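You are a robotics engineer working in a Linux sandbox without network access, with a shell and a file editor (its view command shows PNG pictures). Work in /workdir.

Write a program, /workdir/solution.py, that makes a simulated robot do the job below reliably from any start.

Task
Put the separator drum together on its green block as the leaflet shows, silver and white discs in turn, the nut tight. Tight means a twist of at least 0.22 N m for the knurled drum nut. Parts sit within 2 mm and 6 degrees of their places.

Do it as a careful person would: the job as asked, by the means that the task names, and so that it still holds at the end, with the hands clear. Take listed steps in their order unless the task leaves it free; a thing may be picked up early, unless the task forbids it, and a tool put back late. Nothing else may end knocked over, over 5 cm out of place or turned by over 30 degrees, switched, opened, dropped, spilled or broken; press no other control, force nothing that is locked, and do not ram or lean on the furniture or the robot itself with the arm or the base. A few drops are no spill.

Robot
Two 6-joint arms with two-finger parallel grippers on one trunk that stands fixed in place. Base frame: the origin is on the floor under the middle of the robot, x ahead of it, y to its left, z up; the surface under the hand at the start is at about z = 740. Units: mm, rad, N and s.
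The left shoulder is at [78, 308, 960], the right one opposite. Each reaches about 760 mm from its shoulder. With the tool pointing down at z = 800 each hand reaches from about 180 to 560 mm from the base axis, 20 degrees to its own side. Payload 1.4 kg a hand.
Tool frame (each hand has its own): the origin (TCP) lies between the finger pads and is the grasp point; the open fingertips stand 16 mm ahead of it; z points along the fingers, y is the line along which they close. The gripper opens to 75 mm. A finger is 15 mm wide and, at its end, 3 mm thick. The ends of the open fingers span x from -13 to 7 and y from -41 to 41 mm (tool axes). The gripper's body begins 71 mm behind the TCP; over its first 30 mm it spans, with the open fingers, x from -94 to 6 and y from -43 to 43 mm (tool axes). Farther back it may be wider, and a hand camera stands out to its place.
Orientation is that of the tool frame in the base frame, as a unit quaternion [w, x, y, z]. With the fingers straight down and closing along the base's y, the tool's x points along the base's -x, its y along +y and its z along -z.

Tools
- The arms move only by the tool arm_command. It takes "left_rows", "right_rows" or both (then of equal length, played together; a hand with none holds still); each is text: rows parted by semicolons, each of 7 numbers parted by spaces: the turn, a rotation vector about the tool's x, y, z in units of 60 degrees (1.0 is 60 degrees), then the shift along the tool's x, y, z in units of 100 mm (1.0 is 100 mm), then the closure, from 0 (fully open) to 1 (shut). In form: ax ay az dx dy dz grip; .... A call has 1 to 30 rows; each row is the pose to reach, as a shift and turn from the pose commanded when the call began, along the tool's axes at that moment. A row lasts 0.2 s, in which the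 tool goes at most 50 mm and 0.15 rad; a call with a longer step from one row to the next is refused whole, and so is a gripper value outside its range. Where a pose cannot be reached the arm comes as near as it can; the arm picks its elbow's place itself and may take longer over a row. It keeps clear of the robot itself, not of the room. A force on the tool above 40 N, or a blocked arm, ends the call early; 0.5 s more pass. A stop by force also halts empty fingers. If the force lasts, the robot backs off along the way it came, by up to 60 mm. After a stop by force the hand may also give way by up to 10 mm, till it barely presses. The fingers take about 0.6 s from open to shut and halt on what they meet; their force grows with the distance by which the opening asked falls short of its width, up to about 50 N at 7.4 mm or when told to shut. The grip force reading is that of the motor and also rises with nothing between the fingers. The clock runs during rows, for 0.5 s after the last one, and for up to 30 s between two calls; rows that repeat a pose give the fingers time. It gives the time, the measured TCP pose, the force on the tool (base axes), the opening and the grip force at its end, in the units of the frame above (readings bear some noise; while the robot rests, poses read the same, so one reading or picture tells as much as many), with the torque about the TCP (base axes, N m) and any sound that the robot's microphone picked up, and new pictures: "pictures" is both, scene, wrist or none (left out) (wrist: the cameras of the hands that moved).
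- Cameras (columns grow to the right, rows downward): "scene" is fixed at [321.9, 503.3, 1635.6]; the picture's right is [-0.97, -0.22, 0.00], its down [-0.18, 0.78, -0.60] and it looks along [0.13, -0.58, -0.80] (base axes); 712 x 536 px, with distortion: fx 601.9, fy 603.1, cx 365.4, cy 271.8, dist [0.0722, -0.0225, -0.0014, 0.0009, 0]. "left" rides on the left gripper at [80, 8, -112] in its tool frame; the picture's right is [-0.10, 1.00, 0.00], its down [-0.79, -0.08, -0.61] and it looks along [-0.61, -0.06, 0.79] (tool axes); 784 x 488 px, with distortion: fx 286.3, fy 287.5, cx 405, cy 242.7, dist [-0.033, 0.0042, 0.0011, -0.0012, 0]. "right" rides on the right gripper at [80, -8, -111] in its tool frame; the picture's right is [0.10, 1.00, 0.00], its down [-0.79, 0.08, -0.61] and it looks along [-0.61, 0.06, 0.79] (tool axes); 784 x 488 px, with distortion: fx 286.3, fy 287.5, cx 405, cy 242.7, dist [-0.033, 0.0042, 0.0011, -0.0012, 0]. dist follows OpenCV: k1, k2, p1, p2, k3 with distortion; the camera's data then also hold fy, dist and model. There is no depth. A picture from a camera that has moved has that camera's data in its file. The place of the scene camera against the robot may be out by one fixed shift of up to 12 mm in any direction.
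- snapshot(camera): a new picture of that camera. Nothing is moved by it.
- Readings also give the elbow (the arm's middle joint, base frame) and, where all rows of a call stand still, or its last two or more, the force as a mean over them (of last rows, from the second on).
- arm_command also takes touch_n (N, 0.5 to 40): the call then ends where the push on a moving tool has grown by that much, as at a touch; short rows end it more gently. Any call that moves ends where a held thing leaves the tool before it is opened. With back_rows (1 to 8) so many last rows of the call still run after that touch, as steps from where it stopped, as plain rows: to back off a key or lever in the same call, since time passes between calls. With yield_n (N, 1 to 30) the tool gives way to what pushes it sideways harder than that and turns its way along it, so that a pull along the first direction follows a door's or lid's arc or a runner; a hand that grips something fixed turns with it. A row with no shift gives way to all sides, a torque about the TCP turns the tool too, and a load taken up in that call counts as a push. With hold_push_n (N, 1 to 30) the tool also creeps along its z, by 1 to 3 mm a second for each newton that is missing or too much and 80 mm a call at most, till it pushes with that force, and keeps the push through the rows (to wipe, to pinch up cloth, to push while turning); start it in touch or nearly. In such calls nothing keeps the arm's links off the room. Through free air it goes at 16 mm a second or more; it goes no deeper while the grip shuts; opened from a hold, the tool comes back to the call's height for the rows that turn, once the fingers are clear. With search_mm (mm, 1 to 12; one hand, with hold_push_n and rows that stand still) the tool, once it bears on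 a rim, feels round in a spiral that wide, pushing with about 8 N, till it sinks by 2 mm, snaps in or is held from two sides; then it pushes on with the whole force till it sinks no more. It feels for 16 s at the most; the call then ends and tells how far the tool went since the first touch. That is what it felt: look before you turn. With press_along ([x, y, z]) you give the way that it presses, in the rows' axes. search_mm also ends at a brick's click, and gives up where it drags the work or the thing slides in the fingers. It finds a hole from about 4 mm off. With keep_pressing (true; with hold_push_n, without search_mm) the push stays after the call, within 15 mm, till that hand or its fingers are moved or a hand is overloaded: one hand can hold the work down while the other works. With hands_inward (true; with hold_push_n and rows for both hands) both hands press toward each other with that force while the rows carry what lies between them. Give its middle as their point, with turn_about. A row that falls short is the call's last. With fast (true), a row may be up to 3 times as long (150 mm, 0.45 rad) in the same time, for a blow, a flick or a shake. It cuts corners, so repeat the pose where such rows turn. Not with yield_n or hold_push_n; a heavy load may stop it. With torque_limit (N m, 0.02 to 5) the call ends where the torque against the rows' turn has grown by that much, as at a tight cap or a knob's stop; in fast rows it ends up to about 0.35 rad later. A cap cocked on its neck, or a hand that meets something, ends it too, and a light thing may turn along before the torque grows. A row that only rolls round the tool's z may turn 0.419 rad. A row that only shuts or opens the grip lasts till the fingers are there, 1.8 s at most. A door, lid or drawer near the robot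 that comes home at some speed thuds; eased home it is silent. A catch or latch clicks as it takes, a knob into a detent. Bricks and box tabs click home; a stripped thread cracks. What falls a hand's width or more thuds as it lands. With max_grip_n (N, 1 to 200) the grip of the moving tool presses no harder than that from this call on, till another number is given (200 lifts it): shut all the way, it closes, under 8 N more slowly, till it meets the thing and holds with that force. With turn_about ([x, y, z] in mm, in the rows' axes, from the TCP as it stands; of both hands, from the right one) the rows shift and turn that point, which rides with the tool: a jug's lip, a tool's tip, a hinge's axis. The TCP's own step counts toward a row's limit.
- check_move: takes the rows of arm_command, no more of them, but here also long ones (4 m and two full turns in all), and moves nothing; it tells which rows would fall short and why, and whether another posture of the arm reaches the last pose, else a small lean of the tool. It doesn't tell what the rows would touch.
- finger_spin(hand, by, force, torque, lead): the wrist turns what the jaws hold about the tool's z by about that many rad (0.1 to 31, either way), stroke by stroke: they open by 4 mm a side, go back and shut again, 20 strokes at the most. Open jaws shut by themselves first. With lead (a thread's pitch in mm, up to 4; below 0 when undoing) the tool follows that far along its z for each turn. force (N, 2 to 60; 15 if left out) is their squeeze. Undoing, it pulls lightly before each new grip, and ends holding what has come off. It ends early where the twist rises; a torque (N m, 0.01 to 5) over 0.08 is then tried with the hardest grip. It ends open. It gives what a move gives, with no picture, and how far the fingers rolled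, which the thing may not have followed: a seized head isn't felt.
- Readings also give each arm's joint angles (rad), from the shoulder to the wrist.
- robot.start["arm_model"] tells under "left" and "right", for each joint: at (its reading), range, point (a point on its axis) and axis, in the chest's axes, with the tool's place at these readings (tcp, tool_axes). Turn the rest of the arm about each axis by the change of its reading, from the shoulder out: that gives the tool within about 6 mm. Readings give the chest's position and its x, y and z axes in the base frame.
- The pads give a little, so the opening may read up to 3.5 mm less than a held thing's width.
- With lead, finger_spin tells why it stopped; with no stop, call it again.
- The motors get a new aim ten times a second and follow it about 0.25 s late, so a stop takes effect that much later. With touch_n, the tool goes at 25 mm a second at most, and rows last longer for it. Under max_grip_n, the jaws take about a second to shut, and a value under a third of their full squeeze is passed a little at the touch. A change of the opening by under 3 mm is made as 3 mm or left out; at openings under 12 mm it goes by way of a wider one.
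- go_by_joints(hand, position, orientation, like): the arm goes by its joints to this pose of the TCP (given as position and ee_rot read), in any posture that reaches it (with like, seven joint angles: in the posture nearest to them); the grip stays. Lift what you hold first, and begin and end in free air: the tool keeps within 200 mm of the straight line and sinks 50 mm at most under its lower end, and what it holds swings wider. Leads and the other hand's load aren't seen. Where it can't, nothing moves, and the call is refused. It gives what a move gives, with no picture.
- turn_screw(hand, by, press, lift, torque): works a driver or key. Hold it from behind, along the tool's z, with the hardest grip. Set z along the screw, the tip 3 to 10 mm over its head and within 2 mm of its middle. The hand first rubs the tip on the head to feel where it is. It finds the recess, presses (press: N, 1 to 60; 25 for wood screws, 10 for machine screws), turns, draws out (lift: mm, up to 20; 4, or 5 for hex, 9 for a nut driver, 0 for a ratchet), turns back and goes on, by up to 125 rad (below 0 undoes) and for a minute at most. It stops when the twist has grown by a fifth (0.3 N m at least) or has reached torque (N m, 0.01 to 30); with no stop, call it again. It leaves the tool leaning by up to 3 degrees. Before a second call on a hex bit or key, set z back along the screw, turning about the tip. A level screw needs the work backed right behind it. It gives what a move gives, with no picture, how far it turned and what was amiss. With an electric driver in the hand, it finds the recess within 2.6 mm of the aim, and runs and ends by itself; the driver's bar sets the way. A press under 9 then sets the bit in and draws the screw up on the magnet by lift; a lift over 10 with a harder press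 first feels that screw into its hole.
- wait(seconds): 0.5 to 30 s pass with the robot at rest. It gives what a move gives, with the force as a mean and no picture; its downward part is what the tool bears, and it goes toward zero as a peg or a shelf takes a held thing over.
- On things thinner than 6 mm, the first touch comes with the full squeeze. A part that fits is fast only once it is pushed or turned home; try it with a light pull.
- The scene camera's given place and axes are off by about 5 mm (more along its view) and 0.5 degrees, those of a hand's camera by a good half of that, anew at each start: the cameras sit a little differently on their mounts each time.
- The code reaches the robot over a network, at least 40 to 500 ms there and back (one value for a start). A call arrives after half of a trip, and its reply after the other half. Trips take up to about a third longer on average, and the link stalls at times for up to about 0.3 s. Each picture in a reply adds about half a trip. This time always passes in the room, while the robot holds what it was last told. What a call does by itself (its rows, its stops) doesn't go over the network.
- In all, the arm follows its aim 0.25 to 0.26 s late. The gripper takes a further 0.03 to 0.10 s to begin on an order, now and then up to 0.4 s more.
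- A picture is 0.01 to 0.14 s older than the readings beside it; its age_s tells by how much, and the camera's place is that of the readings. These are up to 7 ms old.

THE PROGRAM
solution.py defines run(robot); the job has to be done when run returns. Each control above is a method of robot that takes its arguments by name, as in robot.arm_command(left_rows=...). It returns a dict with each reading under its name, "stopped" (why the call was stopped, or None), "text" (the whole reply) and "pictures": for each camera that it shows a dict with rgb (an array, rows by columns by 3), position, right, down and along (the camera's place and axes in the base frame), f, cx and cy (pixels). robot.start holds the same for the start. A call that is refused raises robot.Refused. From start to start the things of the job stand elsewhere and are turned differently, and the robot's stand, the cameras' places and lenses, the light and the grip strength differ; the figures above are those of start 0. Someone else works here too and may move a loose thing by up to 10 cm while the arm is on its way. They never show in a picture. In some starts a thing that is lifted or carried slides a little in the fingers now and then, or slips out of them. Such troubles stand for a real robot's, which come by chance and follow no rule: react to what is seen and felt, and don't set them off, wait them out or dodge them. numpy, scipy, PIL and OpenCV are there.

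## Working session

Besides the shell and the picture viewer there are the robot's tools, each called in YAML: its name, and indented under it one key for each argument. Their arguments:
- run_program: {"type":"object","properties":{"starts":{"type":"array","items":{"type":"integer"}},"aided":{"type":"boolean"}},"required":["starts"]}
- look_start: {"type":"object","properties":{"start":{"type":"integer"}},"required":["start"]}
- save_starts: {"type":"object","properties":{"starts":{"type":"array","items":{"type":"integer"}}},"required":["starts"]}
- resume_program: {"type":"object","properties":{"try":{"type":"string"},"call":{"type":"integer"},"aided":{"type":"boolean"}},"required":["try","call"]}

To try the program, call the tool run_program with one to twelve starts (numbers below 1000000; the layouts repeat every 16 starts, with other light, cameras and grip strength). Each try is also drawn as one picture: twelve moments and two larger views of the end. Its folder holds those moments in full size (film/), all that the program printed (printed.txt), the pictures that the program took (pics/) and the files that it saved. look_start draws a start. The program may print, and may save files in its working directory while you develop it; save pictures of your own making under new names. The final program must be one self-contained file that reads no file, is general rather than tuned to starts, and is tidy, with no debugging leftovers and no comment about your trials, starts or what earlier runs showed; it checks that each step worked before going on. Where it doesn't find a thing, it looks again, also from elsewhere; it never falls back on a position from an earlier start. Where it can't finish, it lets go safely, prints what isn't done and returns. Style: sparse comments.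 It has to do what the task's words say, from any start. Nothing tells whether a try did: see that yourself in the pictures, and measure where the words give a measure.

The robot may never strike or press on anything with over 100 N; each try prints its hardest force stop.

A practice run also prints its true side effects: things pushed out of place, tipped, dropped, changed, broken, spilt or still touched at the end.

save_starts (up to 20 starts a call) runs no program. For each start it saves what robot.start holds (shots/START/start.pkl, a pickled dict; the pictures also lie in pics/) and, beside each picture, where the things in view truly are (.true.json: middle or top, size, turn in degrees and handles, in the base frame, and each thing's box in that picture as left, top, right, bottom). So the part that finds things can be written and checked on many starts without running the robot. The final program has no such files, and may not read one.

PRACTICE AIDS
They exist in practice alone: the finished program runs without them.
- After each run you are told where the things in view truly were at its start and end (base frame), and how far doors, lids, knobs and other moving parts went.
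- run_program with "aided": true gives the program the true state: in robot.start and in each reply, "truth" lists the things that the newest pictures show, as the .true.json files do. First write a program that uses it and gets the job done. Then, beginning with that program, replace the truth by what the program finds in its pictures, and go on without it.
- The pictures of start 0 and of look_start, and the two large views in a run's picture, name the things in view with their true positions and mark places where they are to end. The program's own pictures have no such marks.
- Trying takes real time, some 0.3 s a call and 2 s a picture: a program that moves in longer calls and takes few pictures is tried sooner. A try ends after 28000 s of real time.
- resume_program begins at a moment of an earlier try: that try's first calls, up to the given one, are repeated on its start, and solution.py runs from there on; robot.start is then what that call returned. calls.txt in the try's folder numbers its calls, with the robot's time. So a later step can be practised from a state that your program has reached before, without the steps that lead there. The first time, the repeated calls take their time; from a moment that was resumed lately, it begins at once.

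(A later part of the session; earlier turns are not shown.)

```bash
cd /workdir; cat src/a_arm.py src/d_hand.py src/f_run.py src/x_dev.py; cat mk.sh sm.sh ev.sh
```

```text
"""Assembles the separator drum: hand cameras fit the parts' edges, a Kalman filter ties arms and parts together."""
from collections import namedtuple
from functools import cache

import cv2
import numpy as np
from scipy.linalg import block_diag
from scipy.spatial.transform import Rotation

UP = np.array([0.0, 0.0, 1.0])
JOINTS = [0, 1, 3, 4, 5, 6]


class Trouble(Exception):
    pass


# ---------------------------------------------------------------- geometry

def rot(vector):
    return cv2.Rodrigues(np.asarray(vector, float))[0]


def rotvec(matrix):
    return Rotation.from_matrix(matrix).as_rotvec()


def turn(degrees):
    return rot(UP * np.radians(degrees))


def norm(v):
    return np.linalg.norm(v, axis=-1)


def unit(v):
    return v / np.maximum(norm(v), 1e-9)[..., None]


def wrap(degrees, period=360):
    return (degrees + period / 2) % period - period / 2


def bearing(v):
    return np.degrees(np.arctan2(v[1], v[0]))


def tool_axes(heading, pitch):
    """Fingers down, their tips leaning by pitch toward heading (degrees)."""
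    return turn(heading) @ rot([0, -np.radians(pitch), 0]) @ np.diag([-1.0, 1.0, -1.0])


class Pose:
    def __init__(self, R, p):
        self.R, self.p = np.array(R, float), np.array(p, float)

    def __matmul__(self, other):
        return Pose(self.R @ other.R, self.R @ other.p + self.p)

    def __add__(self, shift):
        return Pose(self.R, self.p + shift)

    def inverse(self):
        return Pose(self.R.T, -self.R.T @ self.p)

    def out(self, points):
        return points @ self.R.T + self.p

    def into(self, points):
        return (points - self.p) @ self.R

    def nudged(self, step):
        """Shifted by step[:3] and turned about its own origin by step[3:]."""
        return Pose(rot(step[3:]) @ self.R, self.p + step[:3])

    def minus(self, other):
        return np.r_[self.p - other.p, rotvec(self.R @ other.R.T)]

    @property
    def tilt(self):
        return np.degrees(np.arccos(np.clip(self.R[2, 2], -1, 1)))

    @property
    def yaw(self):
        return bearing(self.R[:, 1]) - 90


def upright(p, yaw=0.0):
    return Pose(turn(yaw), p)


class Chain:
    def __init__(self, start, side):
        model = start["arm_model"][side]
        origin, axes = np.array(start["chest position"]), np.array(start["chest axes"])
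        self.at = np.array(model["at"])[JOINTS]
        self.limits = np.array(model["range"])[JOINTS]
        self.points = np.array(model["point"])[JOINTS] @ axes + origin
        self.axes = unit(np.array(model["axis"])[JOINTS] @ axes)
        self.tcp = np.array(model["tcp"]) @ axes + origin
        self.tool = rot(rotvec((np.array(model["tool_axes"]) @ axes).T))

    def forward(self, q):
        """The tool's pose and its Jacobian."""
        R, t, axes, points = np.eye(3), np.zeros(3), [], []
        for axis, point, angle in zip(self.axes, self.points, q - self.at):
            axes.append(R @ axis)
            points.append(R @ point + t)
            step = rot(axis * angle)
            R, t = R @ step, t + R @ (point - step @ point)
        p, axes = R @ self.tcp + t, np.array(axes)
        return Pose(R @ self.tool, p), np.vstack([np.cross(axes, p - np.array(points)).T, axes.T])

    def inverse(self, goal, q):
        q, weight = q.copy(), np.array([1, 1, 1, 200, 200, 200.0])
        for _ in range(25):
            pose, J = self.forward(q)
            error = goal.minus(pose) * weight
            if np.abs(error).max() < 0.005:
                return q
            J = J * weight[:, None]
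            step = np.linalg.solve(J.T @ J + 4 * np.eye(6), J.T @ error)
            q += step * min(1, 0.4 / np.abs(step).max())
        return None

    def room(self, q):
        """The least angle by which q stays within the joints' ranges and short of a stretched elbow."""
        if q is None:
            return -1.0
        return min((q[2] - 0.3) / 2, np.min(q - self.limits[:, 0]), np.min(self.limits[:, 1] - q))


# ---------------------------------------------------------------- the arms

STIFFNESS = np.array([80.0, 80.0, 80.0, 5.0, 5.0, 5.0]) * 1000
SAG = np.array([0, -5, -2.5, -0.7, 0, 0]) / 1000
FRICTION = np.array([7, 24.5, 18.5, 16, 12, 12.5]) / 1000
BACKLASH = np.array([3, 2, 0.5, 0.7, 2, 1]) / 1000
DRIFT = np.array([2.5, 2.5, 2.5, 4, 4, 4]) / 1000
MID_POSTURE = np.array([0, 0.7, 1.2, 0.9, 1.57, 0])
FULLY_OPEN = 75.0
TIP = np.array([0.0, 0.0, 15.5])


class Interrupted(Trouble):
    pass


class Arm:
    """Knows where the tool truly is and drives it there against friction and backlash.

    The belief holds its joints' offsets, their slopes, their slow drift and the shift of its base.
    """

    def __init__(self, robot, side, belief):
        self.robot, self.side, self.belief = robot, side, belief
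        self.chain = Chain(robot.start, side)
        self.errors, self.shift, self.play = np.zeros((3, 6)), np.zeros(3), np.zeros(6)
        belief.enrol(self, np.r_[0.008, 0.015, 0.015, 0.045, 0.025, 0.035, np.full(6, 0.006), DRIFT, 12, 4, 4])
        self.q = self.chain.at.copy()
        self.aim, self.way = self.q.copy(), np.zeros(6)
        self.closure, self.held = 0.0, None
        self.read(robot.start)
        self.lens = self.mount(robot.start)

    def offsets(self, q):
        return self.errors[0] + self.errors[1] * (q - MID_POSTURE) + self.errors[2]

    def correct(self, change):
        self.errors += change[:18].reshape(3, 6)
        self.shift += change[18:]
        self.joints = self.q + self.offsets(self.q) + self.play
        pose, self.J = self.chain.forward(self.joints)
        self.pose = pose + self.shift

    def jacobian(self, point):
        J, twists = np.zeros((6, len(self.belief.P))), about(self.J, point - self.pose.p)
        J[:, self.index] = np.hstack([twists, twists * (self.q - MID_POSTURE), twists, np.eye(6, 3)])
        return J

    def told_pose(self, reply):
        w, x, y, z = reply[self.side + "_ee_rot"]
        return Pose(Rotation.from_quat([x, y, z, w]).as_matrix(), reply[self.side + "_position"])

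    def read(self, reply):
        q = np.array(reply[self.side + "_joint angles"])[JOINTS]
        pose, J = self.chain.forward(q)
        q += np.linalg.pinv(J[:3]) @ (reply[self.side + "_position"] - pose.p)
        play = np.clip(self.play - (q - self.q), -BACKLASH, BACKLASH)
        keep = np.exp(-np.abs(q - self.q).max() / 0.4)
        self.belief.loosen(self.index[12:18], np.hypot(DRIFT * np.sqrt(1 - keep ** 2), 0.25 * (play - self.play)), keep)
        self.errors[2] *= keep
        self.q, self.play, self.reply = q, play, reply
        self.opening = reply[self.side + "_opening"]
        self.correct(np.zeros(21))

    def mount(self, reply):
        """Finds how the camera sits on the hand from the outlines of the fingers."""
        view = View(reply["pictures"][self.side])
        told = self.told_pose(reply).inverse() @ view.camera
        points, tangents = (np.vstack(column) for column in zip(*finger_edges(self.opening)))
        prior, off = np.diag([1 / 2.5 ** 2] * 3 + [1 / 0.004 ** 2] * 3), np.zeros(6)
        for reach in (14, 12, 10, 8, 6, 5, 4, 3, 3, 2, 2, 1.5, 1.5):
            view.camera = told.nudged(off)
            uv, normals = view.trace(points, tangents)
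            offset, strength = view.edge_near(uv, normals, reach)
            push = -np.einsum("ni,nij->nj", normals, view.gradient(points))
            J = np.c_[push, np.cross(points - view.camera.p, push)]
            weight = strength / (1 + (offset / (reach / 3)) ** 2)
            off = np.linalg.solve(J.T @ (J * weight[:, None]) + prior, J.T @ (weight * (offset + J @ off)))
        if np.mean((np.abs(offset) < 1) & (strength > 0.2)) < 0.55:
            return Node(self.belief, self, told, [3, 3, 3, 0.005, 0.005, 0.005])
        return Node(self.belief, self, told.nudged(off), [0.6, 0.4, 0.6, 0.003, 0.003, 0.003])

    def hulls(self):
        return [self.pose.out(hull) for hull in hand_hulls(self.opening)]

    def view(self, picture):
        view = View(picture)
        view.camera = self.lens.pose
        view.blank(self.hulls(), 3)
        return view

    def heading(self, point):
        return bearing(point - self.chain.points[0])

    def solve(self, goal, margin=0.05, seed=None):
        """The true joint angles for a pose, or None where it is out of reach."""
        if seed is None:
            seed = MID_POSTURE + [np.radians(self.heading(goal.p)) * self.chain.axes[0, 2], 0, 0, 0, 0, 0]
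        joints = self.chain.inverse(goal + -self.shift, seed)
        return joints if joints is not None and self.chain.room(joints - self.offsets(joints)) > margin else None

    def solve_leaning(self, goal, seed):
        """Leans the fingers outward as far as it takes to reach the goal's place."""
        across = turn(self.heading(goal.p)) @ [0, -1, 0]
        for lean in np.radians(np.arange(0, 45, 1.5)):
            joints = self.solve(Pose(rot(across * lean) @ goal.R, goal.p), 0.04, seed)
            if joints is not None:
                return joints
        raise Trouble(f"the {self.side} hand cannot reach {np.round(goal.p)}")

    def lead(self, way, joints=None, wrench=np.zeros(6)):
        """How far the aim must lead the joints for them to go that way, to bear the load and to exert the wrench."""
        pose, J = self.chain.forward(self.joints if joints is None else joints)
        torque, lead = J.T @ wrench, SAG + way * FRICTION
        if self.held:
            lever = pose.R @ self.held.local.out(UP * self.held.shape.height / 3)
            torque = torque + about(J, lever)[2] * self.held.kind.weight
        lead[1] *= (norm((pose.p - self.chain.points[0])[:2]) - 58) / 392
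        return lead + torque / STIFFNESS

    def aim_for(self, joints, wrench):
        reading = joints - self.offsets(joints - self.errors[0]) + self.way * BACKLASH
        return reading + self.lead(self.way, joints, wrench)

    def send(self, aims, **options):
        poses = [self.chain.forward(self.aim)[0]]
        steps = []
        for last, aim in zip([self.aim, *aims], aims):
            gap = np.abs(self.chain.forward(aim)[0].minus(poses[-1]))
            count = int(max(norm(gap[:3]) / 44, norm(gap[3:]) / 0.13)) + 1
            steps += [last + (aim - last) * (i + 1) / count for i in range(count)]
            poses += [self.chain.forward(step)[0] for step in steps[-count:]]
        for first in range(0, len(steps), 30):
            rows = [poses[first].inverse() @ pose for pose in poses[first + 1:first + 31]]
            text = ";".join(" ".join(f"{x:.6f}" for x in (*rotvec(row.R) * 3 / np.pi, *row.p / 100, self.closure)) for row in rows)
            reply = self.robot.arm_command(**{self.side + "_rows": text}, **options)
            self.aim = steps[first + len(rows) - 1]
            self.read(reply)
            if reply["stopped"] or "out of reach" in reply["text"]:
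                self.regain()
                raise Interrupted(reply["stopped"] or f"the {self.side} hand fell short")

    def regain(self):
        """A call that ends early leaves the aim unknown, so it is set anew where the arm stands."""
        place = {"position": self.reply[self.side + "_position"], "orientation": self.reply[self.side + "_ee_rot"]}
        self.aim, self.way = self.q.copy(), np.zeros(6)
        self.read(self.robot.go_by_joints(hand=self.side, like=self.reply[self.side + "_joint angles"], **place))

    def move(self, *goals, speed=30.0, wrench=np.zeros(6), **options):
        """Goes through the goals in straight lines at up to speed mm a row, exerting the wrench at each."""
        tip = upright(TIP)
        aims, start, joints, turning = [], self.pose @ tip, self.joints, self.joints.copy()
        for goal in goals:
            gap = (goal @ tip).minus(start)
            length = max(norm(gap[:3]), 280 * norm(gap[3:]))
            if length < 0.5 and goal is not goals[-1]:
                continue
            count = int(1.5 * length / speed) + 2
            for share in (1 - np.cos(np.pi * np.arange(1, count + 1) / count)) / 2:
                joints = self.solve_leaning(start.nudged(gap * share) @ tip.inverse(), joints)
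                moved = np.where(np.abs(joints - turning) > 0.0006, joints - turning, 0)
                self.way, turning = np.where(moved != 0, np.sign(moved), self.way), turning + moved
                aims.append(self.aim_for(joints, share * wrench))
            aims += aims[-1:] * 2
            start = goal @ tip
        self.send(aims, **options)

    def turns_to(self, local, target):
        """The turns of the shoulder and the wrist's two bends that bring a point of the hand to the target."""
        point = self.pose.out(local)
        levers = about(self.J, point - self.pose.p)[:3, [1, 3, 4]]
        return np.linalg.solve(levers, target - point), norm(levers.T)

    def miss(self, local, target):
        """By how much the point would pass the target if the shoulder alone were lowered."""
        turns, levers = self.turns_to(local, target)
        return norm((turns * levers)[1:])

    def trim(self, local, target, within):
        """Slow steps stick and jump, so the wrist is tapped into line with short pulses."""
        extra, last = np.zeros(2), np.zeros(2)
        for _ in range(10):
            turns, levers = (values[1:] for values in self.turns_to(local, target))
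            wanted = np.sign(turns) * (np.abs(turns) * levers > 0.7 * within)
            if norm(turns * levers) < within:
                break
            extra = np.where(turns * last <= 0, 0, extra + 0.35 * (np.abs(turns) > 0.65 * np.abs(last)))
            pulse, last, self.way = np.zeros(6), turns * np.abs(wanted), np.zeros(6)
            pulse[3:5] = wanted * (1.35 + extra + np.minimum(np.abs(turns) / [0.006, 0.004], 2.5))
            self.send([self.q + self.lead(pulse), self.q + self.lead(0)])

    def dip(self, local, height, slack):
        """Lowers a point of the hand to the height by the shoulder alone; tells whether it came within the slack."""
        lever = -about(self.J, self.pose.R @ local)[2, 1]
        shoulder = np.array([0, 1, 0, 0, 0, 0])
        aim = self.q + self.lead(shoulder) - shoulder * max(0, 2 - slack) / lever
        self.way, most = 1.0 * shoulder, np.inf
        for _ in range(4):
            left = self.pose.out(local)[2] - height
            if left > slack:
                aims = [aim + share * shoulder * min(left, most) / lever for share in (0.25, 0.5, 0.75, 1, 1)]
                self.send(aims)
                aim, most = aims[-1], 3.0
        return self.pose.out(local)[2] - height <= slack

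    def shake(self, size, beats=8):
        """Rocks the wrist about its aim, which frees a part that sticks."""
        aim, a = self.aim, np.arange(beats) * np.pi / 2
        swings = size * np.linspace(1, 0.4, beats)[:, None] * np.c_[np.zeros((beats, 3)), np.cos(a), 1.5 * np.sin(a), np.cos(a)]
        self.send([*(aim + swings), aim])

    def torque(self):
        return abs(self.reply[self.side + "_moment"][2])

    def set_opening(self, width, force=200):
        self.closure = 1 - min(width, FULLY_OPEN) / FULLY_OPEN
        self.send([self.aim] * 3, max_grip_n=force)



def run(robot):
    job = Job(robot)
    try:
        job.assemble()
        print("The drum is together and its nut is tight.")
    except Trouble:
        print("Not done:", ", ".join(name for name, *_ in job.steps() if name not in job.done))
    job.finish()

import pickle, time, traceback, io, os
np.set_printoptions(precision=1, suppress=True, linewidth=200)
LOG, EVENTS, SHOTS, BASE, T0 = [], [], [], [0], time.time()
NAMES = {'green drum block': BLOCK, 'drum bottom': BOTTOM, 'rubber sealing ring': RING, 'disc holder': HOLDER, 'silver disc': DISC, 'white disc': DISC, 'red dividing cone': CONE, 'drum cover': COVER, 'knurled drum nut': NUT}
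_print = print
def say(*a): EVENTS.append('%3d ' % len(LOG) + ' '.join(str(x) for x in a))
def print(*a): say('PRINT', *a); _print(len(LOG), *a); flush()
def flush(): open('events.txt', 'w').write('\n'.join(EVENTS) + '\n')
class Spy:
    def __init__(s, robot): s.robot, s.start, s.Refused = robot, robot.start, robot.Refused; s.keep('start', {}, robot.start)
    def keep(s, name, kw, r):
        c = dict(r); c['pictures'] = {k: dict(p, rgb=cv2.imencode('.png', p['rgb'])[1]) for k, p in (r.get('pictures') or {}).items()}
        LOG.append((name, kw, c)); s.last = r
    def __getattr__(s, name):
        def call(**kw):
            r = getattr(s.robot, name)(**kw); s.keep(name, kw, r)
            extra = [l for l in r['text'].split('\n') if not l.startswith(('t:', 'left_', 'right_', 'chest', 'picture', 'Picture', 'right joints allow', 'left joints allow'))]
            if r['stopped'] or extra: say('!!', name, r['stopped'], extra)
            return r
        return call
def truth_of(thing, truth):
    c = thing.pose.out(UP * thing.shape.height / 2); ts = [t for t in truth or [] if NAMES.get(t['name']) is thing.kind]
    return min(ts, key=lambda t: norm(c - t['centre'])) if ts else None
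def TR(): return LOG[-1][2].get('truth') or next((l[2]['truth'] for l in LOG[::-1] if l[2].get('truth')), None)
def _wrap(cls, name, after, before=None):
    f = getattr(cls, name)
    def g(self, *a, **k):
        ctx = dict(pose=self.pose) if cls is Arm else {}
        if before: before(self, *a, **k)
        r = f(self, *a, **k); after and after(self, r, ctx, *a, **k); return r
    setattr(cls, name, g)
def _moved(arm, r, ctx, *goals, **k):
    say('move', arm.side[0], 't%.0f' % arm.reply['t'], goals[-1].p, 'd', goals[-1].p - ctx['pose'].p, 'err', arm.pose.minus(goals[-1]) * [1, 1, 1, 57, 57, 57], 'lag', ((arm.aim - arm.q) * 1000).round().astype(int))
_wrap(Arm, 'move', _moved)
_wrap(Arm, 'set_opening', lambda arm, r, ctx, *a: say('grip', arm.side[0], np.array(a), arm.opening, arm.reply[arm.side + '_grasp_force'], 'shift', arm.pose.p - ctx['pose'].p))
_wrap(Arm, 'torque', lambda arm, r, ctx: say('twist %.2f' % r, 'lag %.0f' % ((arm.aim - arm.q)[5] * 1000)))
_look = Hands.look
def look(self, arm, *a, **k):
    before = arm.pose; v = _look(self, arm, *a, **k); truth = TR(); W = self.world
    say('look', arm.side[0], 'jump', arm.pose.p - before.p, ' '.join('%s%d/%d' % (t.kind.name.split()[-1][:3], 100 * t.seen.score, t.seen.strain) for t in W.things if t.seen and (t.kind is not DISC or t in a)), *['UNSEEN:' + t.name for t in a if not t.seen])
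    b = W.parts[BLOCK][0]; tb = b.found and truth_of(b, truth)
    for a in self.arms.values():
        if a.held:
            h = a.held; t = truth_of(h, truth)
            say('  held', h.kind.name, 'seen%d' % (100 * h.seen.score) if h.seen else 'UNSEEN', 'local', h.local.p, 'at', h.pose.p, 'tilt %.1f' % h.pose.tilt, 'open', a.opening, *(('true tilt', t['tilt'], 'err', h.pose.out(UP * h.shape.height / 2) - t['centre'] - (b.pose.p + 12 * UP - tb['centre'] if tb else 0)) if t else ()))
    SHOTS.append((len(LOG) - 1, arm.side, (v.camera.R, v.camera.p), cv2.imencode('.png', v.free)[1], [(t.kind.name, t.pose.R, t.pose.p, bool(t.seen)) for t in W.things]))
    return v
Hands.look = look
def _observe(W, view, lens, focus, f=World.observe):
    old = {t: t.local for t in focus}; f(W, view, lens, focus)
    for t, l in old.items():
        d = t.local.minus(l)
        if norm(d[:3]) > 2.5 or norm(d[3:]) > .07: say('  ASTRAY', t.name, d * [1, 1, 1, 57, 57, 57])
World.observe = _observe
def _discover(W, view, lens, kind, anywhere, f=World.discover):
    m, t0 = W.missing(kind), time.time(); f(W, view, lens, kind, anywhere)
    for t in m:
        if t.found: tt = truth_of(t, TR()); say('found', t.name, 'anywhere' * int(anywhere), t.pose.p, 'tilt %.0f' % t.pose.tilt, '%.2f' % t.seen.score, tt and (t.pose.out(UP * t.shape.height / 2) - tt['centre'], tt['tilt']))
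World.discover = _discover
_wrap(Hands, 'plan', lambda J, r, ctx, *a: say('PLAN', r[0].name, r[0].pose.p, r[1].side, 'swing %.0f' % (r[2] - r[1].heading(r[0].pose.p)), 'pitch', r[3], (100 * np.array(r[0].streaks)), (truth_of(r[0], TR()) or {}).get('name')))
def _foot(view, bottom, f=foot_scores):
    s = f(view, bottom); t = truth_of(bottom, TR()); r = np.abs(wrap(np.arange(90) - s.argmax(), 90)) > 8
    say('foot', s.argmax(), '%.2f %.2f' % (s.max(), s[r].max()), t and 'true %.0f' % ((t['yaw'] - bottom.pose.yaw) % 90)); return s
foot_scores = _foot
_wrap(Arm, 'dip', lambda arm, r, ctx, local, z, slack: say('dip', r, '%.1f -> %.1f' % (ctx['pose'].out(local)[2] - z, arm.pose.out(local)[2] - z), arm.pose.out(local) - ctx['pose'].out(local), 'lag', ((arm.aim - arm.q) * 1000).round().astype(int)))
_wrap(Arm, 'shake', lambda arm, r, ctx, *a: say('shake', arm.pose.p - ctx['pose'].p))
def _trim(arm, local, target, within, f=Arm.trim):
    m, n = arm.miss(local, target), len(LOG); f(arm, local, target, within); say('trim %.2f -> %.2f in %d' % (m, arm.miss(local, target), len(LOG) - n))
Arm.trim = _trim
def report(J, thing):
    truth = TR(); t = truth_of(thing, truth); k = truth_of(thing.parent or J.block, truth)
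    say('== REPORT', thing.kind.name, 'seen' if thing.seen else 'UNSEEN', 'local', thing.local.p, 'tilt %.1f' % thing.local.tilt, t and (t['name'], (np.array(t['centre']) - (k['centre'] if k else 0))[:2], t['foot_top_z'], t['tilt'], t['yaw']))
def _seat(J, arm, part, *a, f=Job.check_seat):
    pin = part.pin; part.pin = lambda *a: (report(J, part), pin(*a))
    try: f(J, arm, part, *a)
    except Trouble: report(J, part); raise
    finally: del part.pin
Job.check_seat = _seat
_wrap(Job, 'ring_seated', lambda J, r, ctx: [say('ring_seated', r)] + [report(J, t) for t in (J.ring, J.cover) if t.fitted])
_wrap(Job, 'start_nut', lambda J, r, ctx: report(J, J.nut))
_GLOBAL = {k: v for k, v in list(globals().items()) if isinstance(v, (type, Kind)) and getattr(v, '__module__', '') == Job.__module__}
class _P(pickle.Pickler):
    def persistent_id(s, o):
        if isinstance(o, Spy): return 'robot'
        if isinstance(o, Round) or isinstance(o, Blocky):
            for k, v in _GLOBAL.items():
                if isinstance(v, Kind) and v.shape is o: return 'shape:' + k
        for k, v in _GLOBAL.items():
            if v is o: return k
def checkpoint(J):
    n = BASE[0] + len(LOG) - 1; f = io.BytesIO(); _P(f).dump(J); open('ck%d.pkl' % n, 'wb').write(f.getvalue()); say('CHECKPOINT call', n, 'real %.0f' % (time.time() - T0)); flush()
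_wrap(Job, 'persist', None, lambda J, step, d: (say('STEP', step.__name__, [getattr(x, 'name', x) for x in d]), checkpoint(J)))
_wrap(Hands, 'find', None, lambda J, kind: J.world.missing(kind) and len(LOG) > 12 and checkpoint(J))
def restore(robot, path):
    class U(pickle.Unpickler):
        def persistent_load(s, k): return robot if k == 'robot' else _GLOBAL[k[6:]].shape if k.startswith('shape:') else _GLOBAL[k]
    BASE[0] = int(path.split('ck')[-1][:-4])
    J = U(open('/workdir/runs/' + path, 'rb')).load(); n = len(EVENTS); new = _Job(type('F', (), dict(start=pickle.load(open('/workdir/shots/0/start.pkl', 'rb'))))); del EVENTS[n:]
    J.cover = J.world.parts[COVER][0]
    for a, b in [(J, new), (J.world, new.world), *zip(J.arms.values(), new.arms.values()), *[(t, new.block) for ts in J.world.parts.values() for t in ts]]:
        for k, v in vars(b).items(): vars(a).setdefault(k, v)
    return J
def excess(J): say('EXCESS', ' '.join('%s %.2f(%.2f)' % (t.kind.name.split()[-1][:3], 100 * t.excess.share, 100 * J.world.belief.P[t.excess.index[0], t.excess.index[0]] ** .5) for t in J.world.things))
_wrap(Job, 'finish', None, excess)
def guarded(f):
    def run(robot):
        try: f(Spy(robot))
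        except Exception: say(traceback.format_exc()); _print(traceback.format_exc()[-600:])
        finally: pickle.dump((LOG, SHOTS), open('log.pkl', 'wb')); flush()
    return run
_run, _Job = run, Job
def resumed(path):
    def f(robot):
        global Job
        Job = lambda robot: restore(robot, path)
        _run(robot)
    return guarded(f)
run = guarded(_run)
# mk.sh [file | RUN/ckN.pkl] : dev build;  mk.sh final : plain build
cd /workdir; cat src/a_arm.py src/b_vision.py src/c_world.py src/d_hand.py src/e_job.py src/f_run.py > solution.py
case "$1" in final) ;; *.pkl) cat src/x_dev.py >> solution.py; echo "run = resumed('$1')" >> solution.py;; *) cat src/x_dev.py $1 >> solution.py;; esac
python3 -m py_compile solution.py
# sm.sh RUN : summary of a run
for d in /workdir/runs/$1*; do echo "## $d"; grep -E "$2PRINT|!!|Traceback|Error|REPORT|foot|ASTRAY|UNSEEN|EXCESS|anywhere" $d/events.txt | sed -E "s/ +/ /g; s/\[ /[/g; s/array//g" | cut -c1-170; done
# ev.sh RUN [from [to]] : compact events
awk -v a=${2:-0} -v b=${3:-99999} '($1+0>=a && $1+0<=b) || $1+0==0' /workdir/runs/$1*/events.txt | sed -E "s/ dis[0-9]+\/[0-9]+//g; s/ +/ /g; s/\[ /[/g; s/\{'speed.*//; s/ lag \[[^]]*\]$LAG//" | cut -c1-190
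```

```bash
cd /workdir; cat src/c_world.py
```

```text
# ---------------------------------------------------------------- the parts

TABLE, BOARD = 740.0, 750.0


class Kind:
    """A sort of part: how many there are, where they rest (height, doubt) and a test of their colour."""

    def __init__(self, name, shape, count, level, tint, weight=0.0):
        self.name, self.shape, self.count, self.level, self.tint, self.weight = name, shape, count, level, tint, weight

    def matches(self, colours):
        return self.tint(colours[..., 0] + 5, colours[..., 1] + 5, colours[..., 2] + 5)


def pale(r, g, b):
    return (r < 1.7 * g) & (b < 1.25 * g) & (r > 0.75 * g) & (g > 45)


BLOCK = Kind("block", Blocky([(59.3, 49.4, 0, 14.2), (33.9, 33.9, 13, 23.7)], [(15.75, 15.75, 16, 40)],
                             [(33.9, 33.9, 23.7, 0), (15.75, 15.75, 23.7, 0), (59.3, 49.4, 14.2, 0)], (27, 24)),
             1, (TABLE, 0.3), lambda r, g, b: (g > 1.08 * r) & (g > 1.1 * b))
BOTTOM = Kind("drum bottom", Round([(0, 7.3), (32, 7.3), (32, 13.4), (25, 13.4), (25, 15.5), (6.2, 19.3), (6.2, 76.3),
                                    (5.5, 76.3), (5.5, 87.5), (4.9, 88.5), (0, 88.5)], [2, 4, 9], [1], [5, 7], (28.5, 13.5)),
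              1, (BOARD - 3, 5), pale, 0.6)
RING = Kind("sealing ring", Round([(29.5, 4), (25.5, 4), (25.5, 0), (29.5, 0), (29.5, 4)], [0, 1], [2, 3], [3], (27.5, 4.1)),
            1, (BOARD + 9, 0.5), lambda r, g, b: (r < 80) & (g < 80) & (b < 80))
HOLDER = Kind("disc holder", Round([(6.3, 0), (22.7, 0), (22.7, 0.5), (12, 11), (9, 11), (9, 48), (7.8, 50), (6.3, 50)],
                                   [1, 7], [5, 6], [2, 4], (17, 6.3)),
              1, (BOARD, 0.5), lambda r, g, b: (b > 1.5 * r) & (b > 1.22 * g), 0.1)
DISC = Kind("disc", Round([(9.8, 0), (24, 0), (24, 1.4), (14.1, 12.2), (9.8, 12.2)], [3, 4], [1, 2], [2], (19, 7)),
            7, (BOARD + 12, 0.4), pale, 0.1)
CONE = Kind("red cone", Round([(9.7, 0), (24, 0), (24, 1.4), (14.1, 12), (12.5, 12), (12.5, 21.7), (9.7, 21.7)],
                              [5, 6], [1, 2], [2, 4], (19, 7)),
            1, (BOARD + 12, 0.4), lambda r, g, b: (r > 1.7 * g) & (r > 1.7 * b), 0.1)
COVER = Kind("drum cover", Round([(6.9, 0), (29.6, 0), (29.6, 35.6), (16.2, 49), (16.2, 58.4), (6.9, 58.4)],
                                 [2, 4, 5], [1], [1, 2, 3], (23, 42.4)),
             1, (BOARD - 3, 5), pale, 0.7)
NUT = Kind("drum nut", Round([(5.8, 0), (16, 0), (17.15, 1.4), (17.15, 11.6), (16, 13), (5.8, 13)],
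                             [4, 5], [1, 2, 3], [2], (17.2, 6)),
           1, (BOARD, 0.5), lambda r, g, b: (r > 1.35 * b) & (g > 1.2 * b), 0.4)
KINDS = [BLOCK, CONE, HOLDER, RING, NUT, COVER, BOTTOM, DISC]
FOOT = Blocky([(14.5, 14.5, 0, 7.3)], [(0, 0, 0, 0)], [(14.5, 14.5, 0, 6.8)], (10, 0))


# ---------------------------------------------------------------- what is known

class Belief:
    """A Kalman filter; each node owns a slice of its error state."""

    def __init__(self):
        self.P, self.nodes = np.zeros((0, 0)), []

    def enrol(self, node, doubts):
        node.index = len(self.P) + np.arange(len(doubts))
        self.P = block_diag(self.P, np.diag(np.square(doubts)))
        self.nodes.append(node)

    def loosen(self, index, doubts, keep=1.0):
        self.P[index] *= np.reshape(keep, (-1, 1))
        self.P[:, index] *= keep
        self.P[index, index] += np.square(doubts)

    def update(self, H, info, pull):
        gain = self.P @ H.T @ np.linalg.inv(np.eye(len(H)) + info @ H @ self.P @ H.T)
        change = gain @ pull
        self.P = self.P - gain @ info @ H @ self.P
        self.P = (self.P + self.P.T) / 2
        for node in self.nodes:
            node.correct(change[node.index])


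def about(twists, lever):
    """Twists (columns) taken at a point that lies by lever from their own."""
    return np.vstack([twists[:3] + np.cross(twists[3:].T, lever).T, twists[3:]])


class Node:
    """A pose that rides on its parent (None: the room)."""

    def __init__(self, belief, parent, local, doubts):
        self.belief, self.parent, self.local = belief, parent, local
        belief.enrol(self, doubts)

    @property
    def pose(self):
        return self.parent.pose @ self.local if self.parent else self.local

    def correct(self, change):
        self.local = self.local.nudged(change)

    def jacobian(self, point):
        J = self.parent.jacobian(point) if self.parent else np.zeros((6, len(self.belief.P)))
        R = self.parent.pose.R if self.parent else np.eye(3)
        J[:, self.index] += about(block_diag(R, R), point - self.pose.p)
        return J

    def against(self, other):
        """How the error state moves this node relative to the other."""
        point = self.pose.p
        return self.jacobian(point) - (other.jacobian(point) if other else 0)

    def loosen(self, doubts):
        self.belief.loosen(self.index, doubts)

    def hand_to(self, parent):
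        frame = parent.pose if parent else upright([0, 0, 0])
        change = np.eye(len(self.belief.P))
        change[self.index] = block_diag(frame.R.T, frame.R.T) @ self.against(parent)
        self.belief.P = change @ self.belief.P @ change.T
        self.parent, self.local = parent, frame.inverse() @ self.pose

    def reset(self, parent, local, doubts):
        self.parent, self.local = parent, local
        self.belief.loosen(self.index, doubts, 0.0)

    def pin(self, local, doubts):
        """Takes it as known that the node lies at this pose on its parent."""
        info = np.diag(1 / np.square(doubts))
        self.belief.update(np.eye(len(self.belief.P))[self.index], info, info @ local.minus(self.local))


class Excess:
    """By what share a thing looks larger than its shape, which one camera takes for its being nearer."""

    def __init__(self, belief, doubt):
        self.share = 0.0
        belief.enrol(self, [doubt])

    def correct(self, change):
        self.share += change[0]


class Thing(Node):
    def __init__(self, belief, kind):
        super().__init__(belief, None, upright([0, 0, 0]), np.zeros(6))
        self.kind, self.shape, self.name = kind, kind.shape, kind.name
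        self.excess = Excess(belief, 0.15 / min(kind.shape.radius, 40))
        self.found, self.seen, self.home, self.streaks = False, None, None, []

    @property
    def fitted(self):
        return isinstance(self.parent, Thing)

    @property
    def root(self):
        return self.parent.root if self.fitted else self

    @property
    def slip(self):
        """How far it may have gone unnoticed: in the fingers, or pushed where it stands."""
        if self.parent and not self.fitted:
            return np.array([4, 0.5, 4, 0.04, 0.2, 0.04])
        if self.kind is BLOCK:
            return np.array([5, 5, 0, 0, 0, 0.1])
        return np.array([2, 2, 2, 0.05, 0.05, 0] if self.fitted else [5, 5, 5, 0.1, 0.1, 0])

    def apparent(self, lens):
        """The pose in which the lens should see it, and how the error state moves that pose."""
        ray, H = self.pose.p - lens.pose.p, self.against(lens)
        H[:3, self.excess.index[0]] = -ray
        return self.pose + -self.excess.share * ray, H


def streakiness(view, pose, bodies):
    """How unevenly a disc's flank shines round its axis: bright metal does, white plastic does not."""
    points = pose.out(np.array([circle(r, 27.7 - 1.09 * r, 72)[0] for r in (16.5, 18, 19.5, 21)]))
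    normals = unit(unit(points - pose.out(UP * 7)) + pose.R[:, 2])
    clear = view.visible(points.reshape(-1, 3), bodies).reshape(4, -1) & (np.sum(unit(view.camera.p - points) * normals, -1) > 0.35)
    clear &= np.roll(clear, 3, 1) & np.roll(clear, -3, 1)
    shine = np.log(view.sample(view.smooth, view.project(points)).mean(axis=2) + 10)
    ripple = np.abs(shine - (np.roll(shine, 3, 1) + np.roll(shine, -3, 1)) / 2)
    return [ripple[clear].mean()] if clear.sum() >= 40 else []


class World:
    def __init__(self):
        self.belief = Belief()
        self.parts = {kind: [Thing(self.belief, kind) for _ in range(kind.count)] for kind in KINDS}

    @property
    def things(self):
        return [thing for parts in self.parts.values() for thing in parts if thing.root.found]

    def missing(self, kind):
        return [thing for thing in self.parts[kind] if not thing.found]

    def forget(self, thing):
        thing.parent, thing.local, thing.found, thing.streaks = None, thing.pose, False, []

    def riders(self, thing):
        return [other for parts in self.parts.values() for other in parts if other.root is thing and other is not thing]

    def bodies(self, but=None):
        return [(thing.shape, thing.pose) for thing in self.things if thing is not but]

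    def sight(self, view, lens, thing, doubts=np.zeros(6)):
        """The thing's best fit within what is believed and these further doubts, if it is a likely one."""
        view.camera, (pose, H), others = lens.pose, thing.apparent(lens), self.bodies(thing)
        own = H[:, thing.index] * doubts
        sighting = view.track(thing.shape, pose, H @ self.belief.P @ H.T + own @ own.T, others)
        return sighting if self.plausible(view, thing.kind, sighting, others) else None

    def plausible(self, view, kind, sighting, others, new=False):
        if sighting.score < (0.4 if new else 0.33) or sighting.share < (0.55 if new else 0.15) or sighting.strain > 25:
            return False
        colours = view.colours(kind.shape, sighting.pose, others)
        if not new and (len(colours) < 8 or sighting.score > 0.55):
            return True
        return len(colours) >= 8 and kind.matches(colours).mean() > 0.4

    def absorb(self, view, lens, thing, sighting):
        """Edges err together, so a fit is trusted no further than a fraction of a pixel in place and size."""
        if thing.kind is DISC and not thing.fitted:
            thing.streaks += streakiness(view, sighting.pose, self.bodies())
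        ray = thing.pose.p - lens.pose.p
        pixel = norm(ray) / view.focal[0]
        depth = 0.25 * pixel / min(thing.shape.radius, 35) * ray
        floor = block_diag((0.15 * pixel) ** 2 * np.eye(3) + np.outer(depth, depth), 0.004 ** 2 * np.eye(3))
        damp = np.linalg.inv(np.eye(6) + sighting.info @ floor)
        self.belief.update(thing.apparent(lens)[1], damp @ sighting.info, damp @ sighting.pull)
        thing.seen, view.camera = sighting, lens.pose

    def observe(self, view, lens, focus):
        """Fits the things that the view shows, the plainest first; those in focus are also sought nearby."""
        def plainness(thing):
            share = view.outline(thing.shape, thing.pose, self.bodies(thing))[2]
            return (share > 0.25) * share * min(thing.shape.radius, 40) / norm(thing.pose.p - lens.pose.p)

        for thing in self.things:
            thing.seen = None
        for size, thing in sorted(((plainness(thing), thing) for thing in self.things), key=lambda pair: -pair[0]):
            if size < 0.04:
                break
            sighting = self.sight(view, lens, thing)
            if thing in focus:
                astray = self.sight(view, lens, thing, thing.slip)
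                if astray and astray.score > (sighting.score + 0.06 if sighting else 0.4):
                    thing.loosen(thing.slip)
                    sighting = astray
            if sighting:
                self.absorb(view, lens, thing, sighting)

    def candidates(self, view, kind, level):
        """Poses on the level where the picture looks most like the kind, found tile by tile."""
        shape, lift = kind.shape, UP * kind.shape.height / 3
        tinted = cv2.blur((kind.matches(view.smooth) * view.free).astype(np.float32), (41, 41))
        tiles = np.mgrid[12:view.free.shape[1]:24, 12:view.free.shape[0]:24].reshape(2, -1).T
        offsets = np.mgrid[-12:13:2, -12:13:2].reshape(2, -1).T
        poses, scores = [], []
        for tile, p in zip(tiles, view.on_level(tiles, level + lift[2]) - lift):
            if tinted[tile[1], tile[0]] < (0.1 if kind is BLOCK else 0.02) or norm(p - view.camera.p) > 480:
                continue
            for yaw in range(0, 180, 6) if kind is BLOCK else [0]:
                if 200 < p[0] < 720 and abs(p[1]) < 620:
                    score = view.slide(shape, upright(p, yaw), offsets)
                    poses.append(upright(view.on_level(tile + offsets[score.argmax()], level + lift[2])[0] - lift, yaw))
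                    scores.append(score.max())
        places = np.array([pose.p for pose in poses])
        return [poses[i] for i in peaks(places, np.array(scores), 12, 4 + 2 * kind.count) if scores[i] > 0.12]

    def discover(self, view, lens, kind, anywhere):
        """Finds the missing things of a kind that the view shows, on their usual level or anywhere."""
        level, doubt = (BOARD, 10) if anywhere and kind is not BLOCK else kind.level
        lean = 0.12 if doubt > 1 and (anywhere or kind is COVER) else 0.004
        doubts = np.array([12, 12, doubt, lean, lean, 0.1 if kind is BLOCK else 0.001])
        view.camera, first = lens.pose, self.missing(kind)[0]
        load = [(rider.shape, first.pose.inverse() @ rider.pose) for rider in self.riders(first)]
        found = []
        for pose in self.candidates(view, kind, level):
            H, others = lens.jacobian(pose.p), self.bodies() + [(shape, pose @ local) for shape, local in load]
            spread = np.diag(doubts ** 2) + H @ self.belief.P @ H.T
            sighting = view.fit(kind.shape, pose, spread, pose, others, (6, 5, 4, 3, 3, 2, 2, 1.5, 1.5))
            if self.plausible(view, kind, sighting, others, new=not load):
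                found.append((sighting.score, view.camera.inverse() @ sighting.pose, pose.yaw))
        for (_, seen, yaw) in sorted(found, key=lambda entry: -entry[0]):
            view.camera = lens.pose
            ray = view.camera.R @ seen.p
            p = view.camera.p + ray * (level - view.camera.p[2]) / ray[2]
            if not self.missing(kind) or any(norm((p - thing.pose.p)[:2]) < 0.6 * (kind.shape.radius + thing.shape.radius)
                                             for thing in self.things if thing.pose.p[2] < level + 40):
                continue
            thing = self.missing(kind)[0]
            thing.reset(None, upright(p, yaw), doubts)
            thing.found, (pose, H) = True, thing.apparent(lens)
            sighting = view.fit(kind.shape, pose, H @ self.belief.P @ H.T, view.camera @ seen, self.bodies(thing), (3, 2, 1.5, 1.5))
            thing.found = self.plausible(view, kind, sighting, self.bodies(thing), new=not load)
            if thing.found:
                self.absorb(view, lens, thing, sighting)
```

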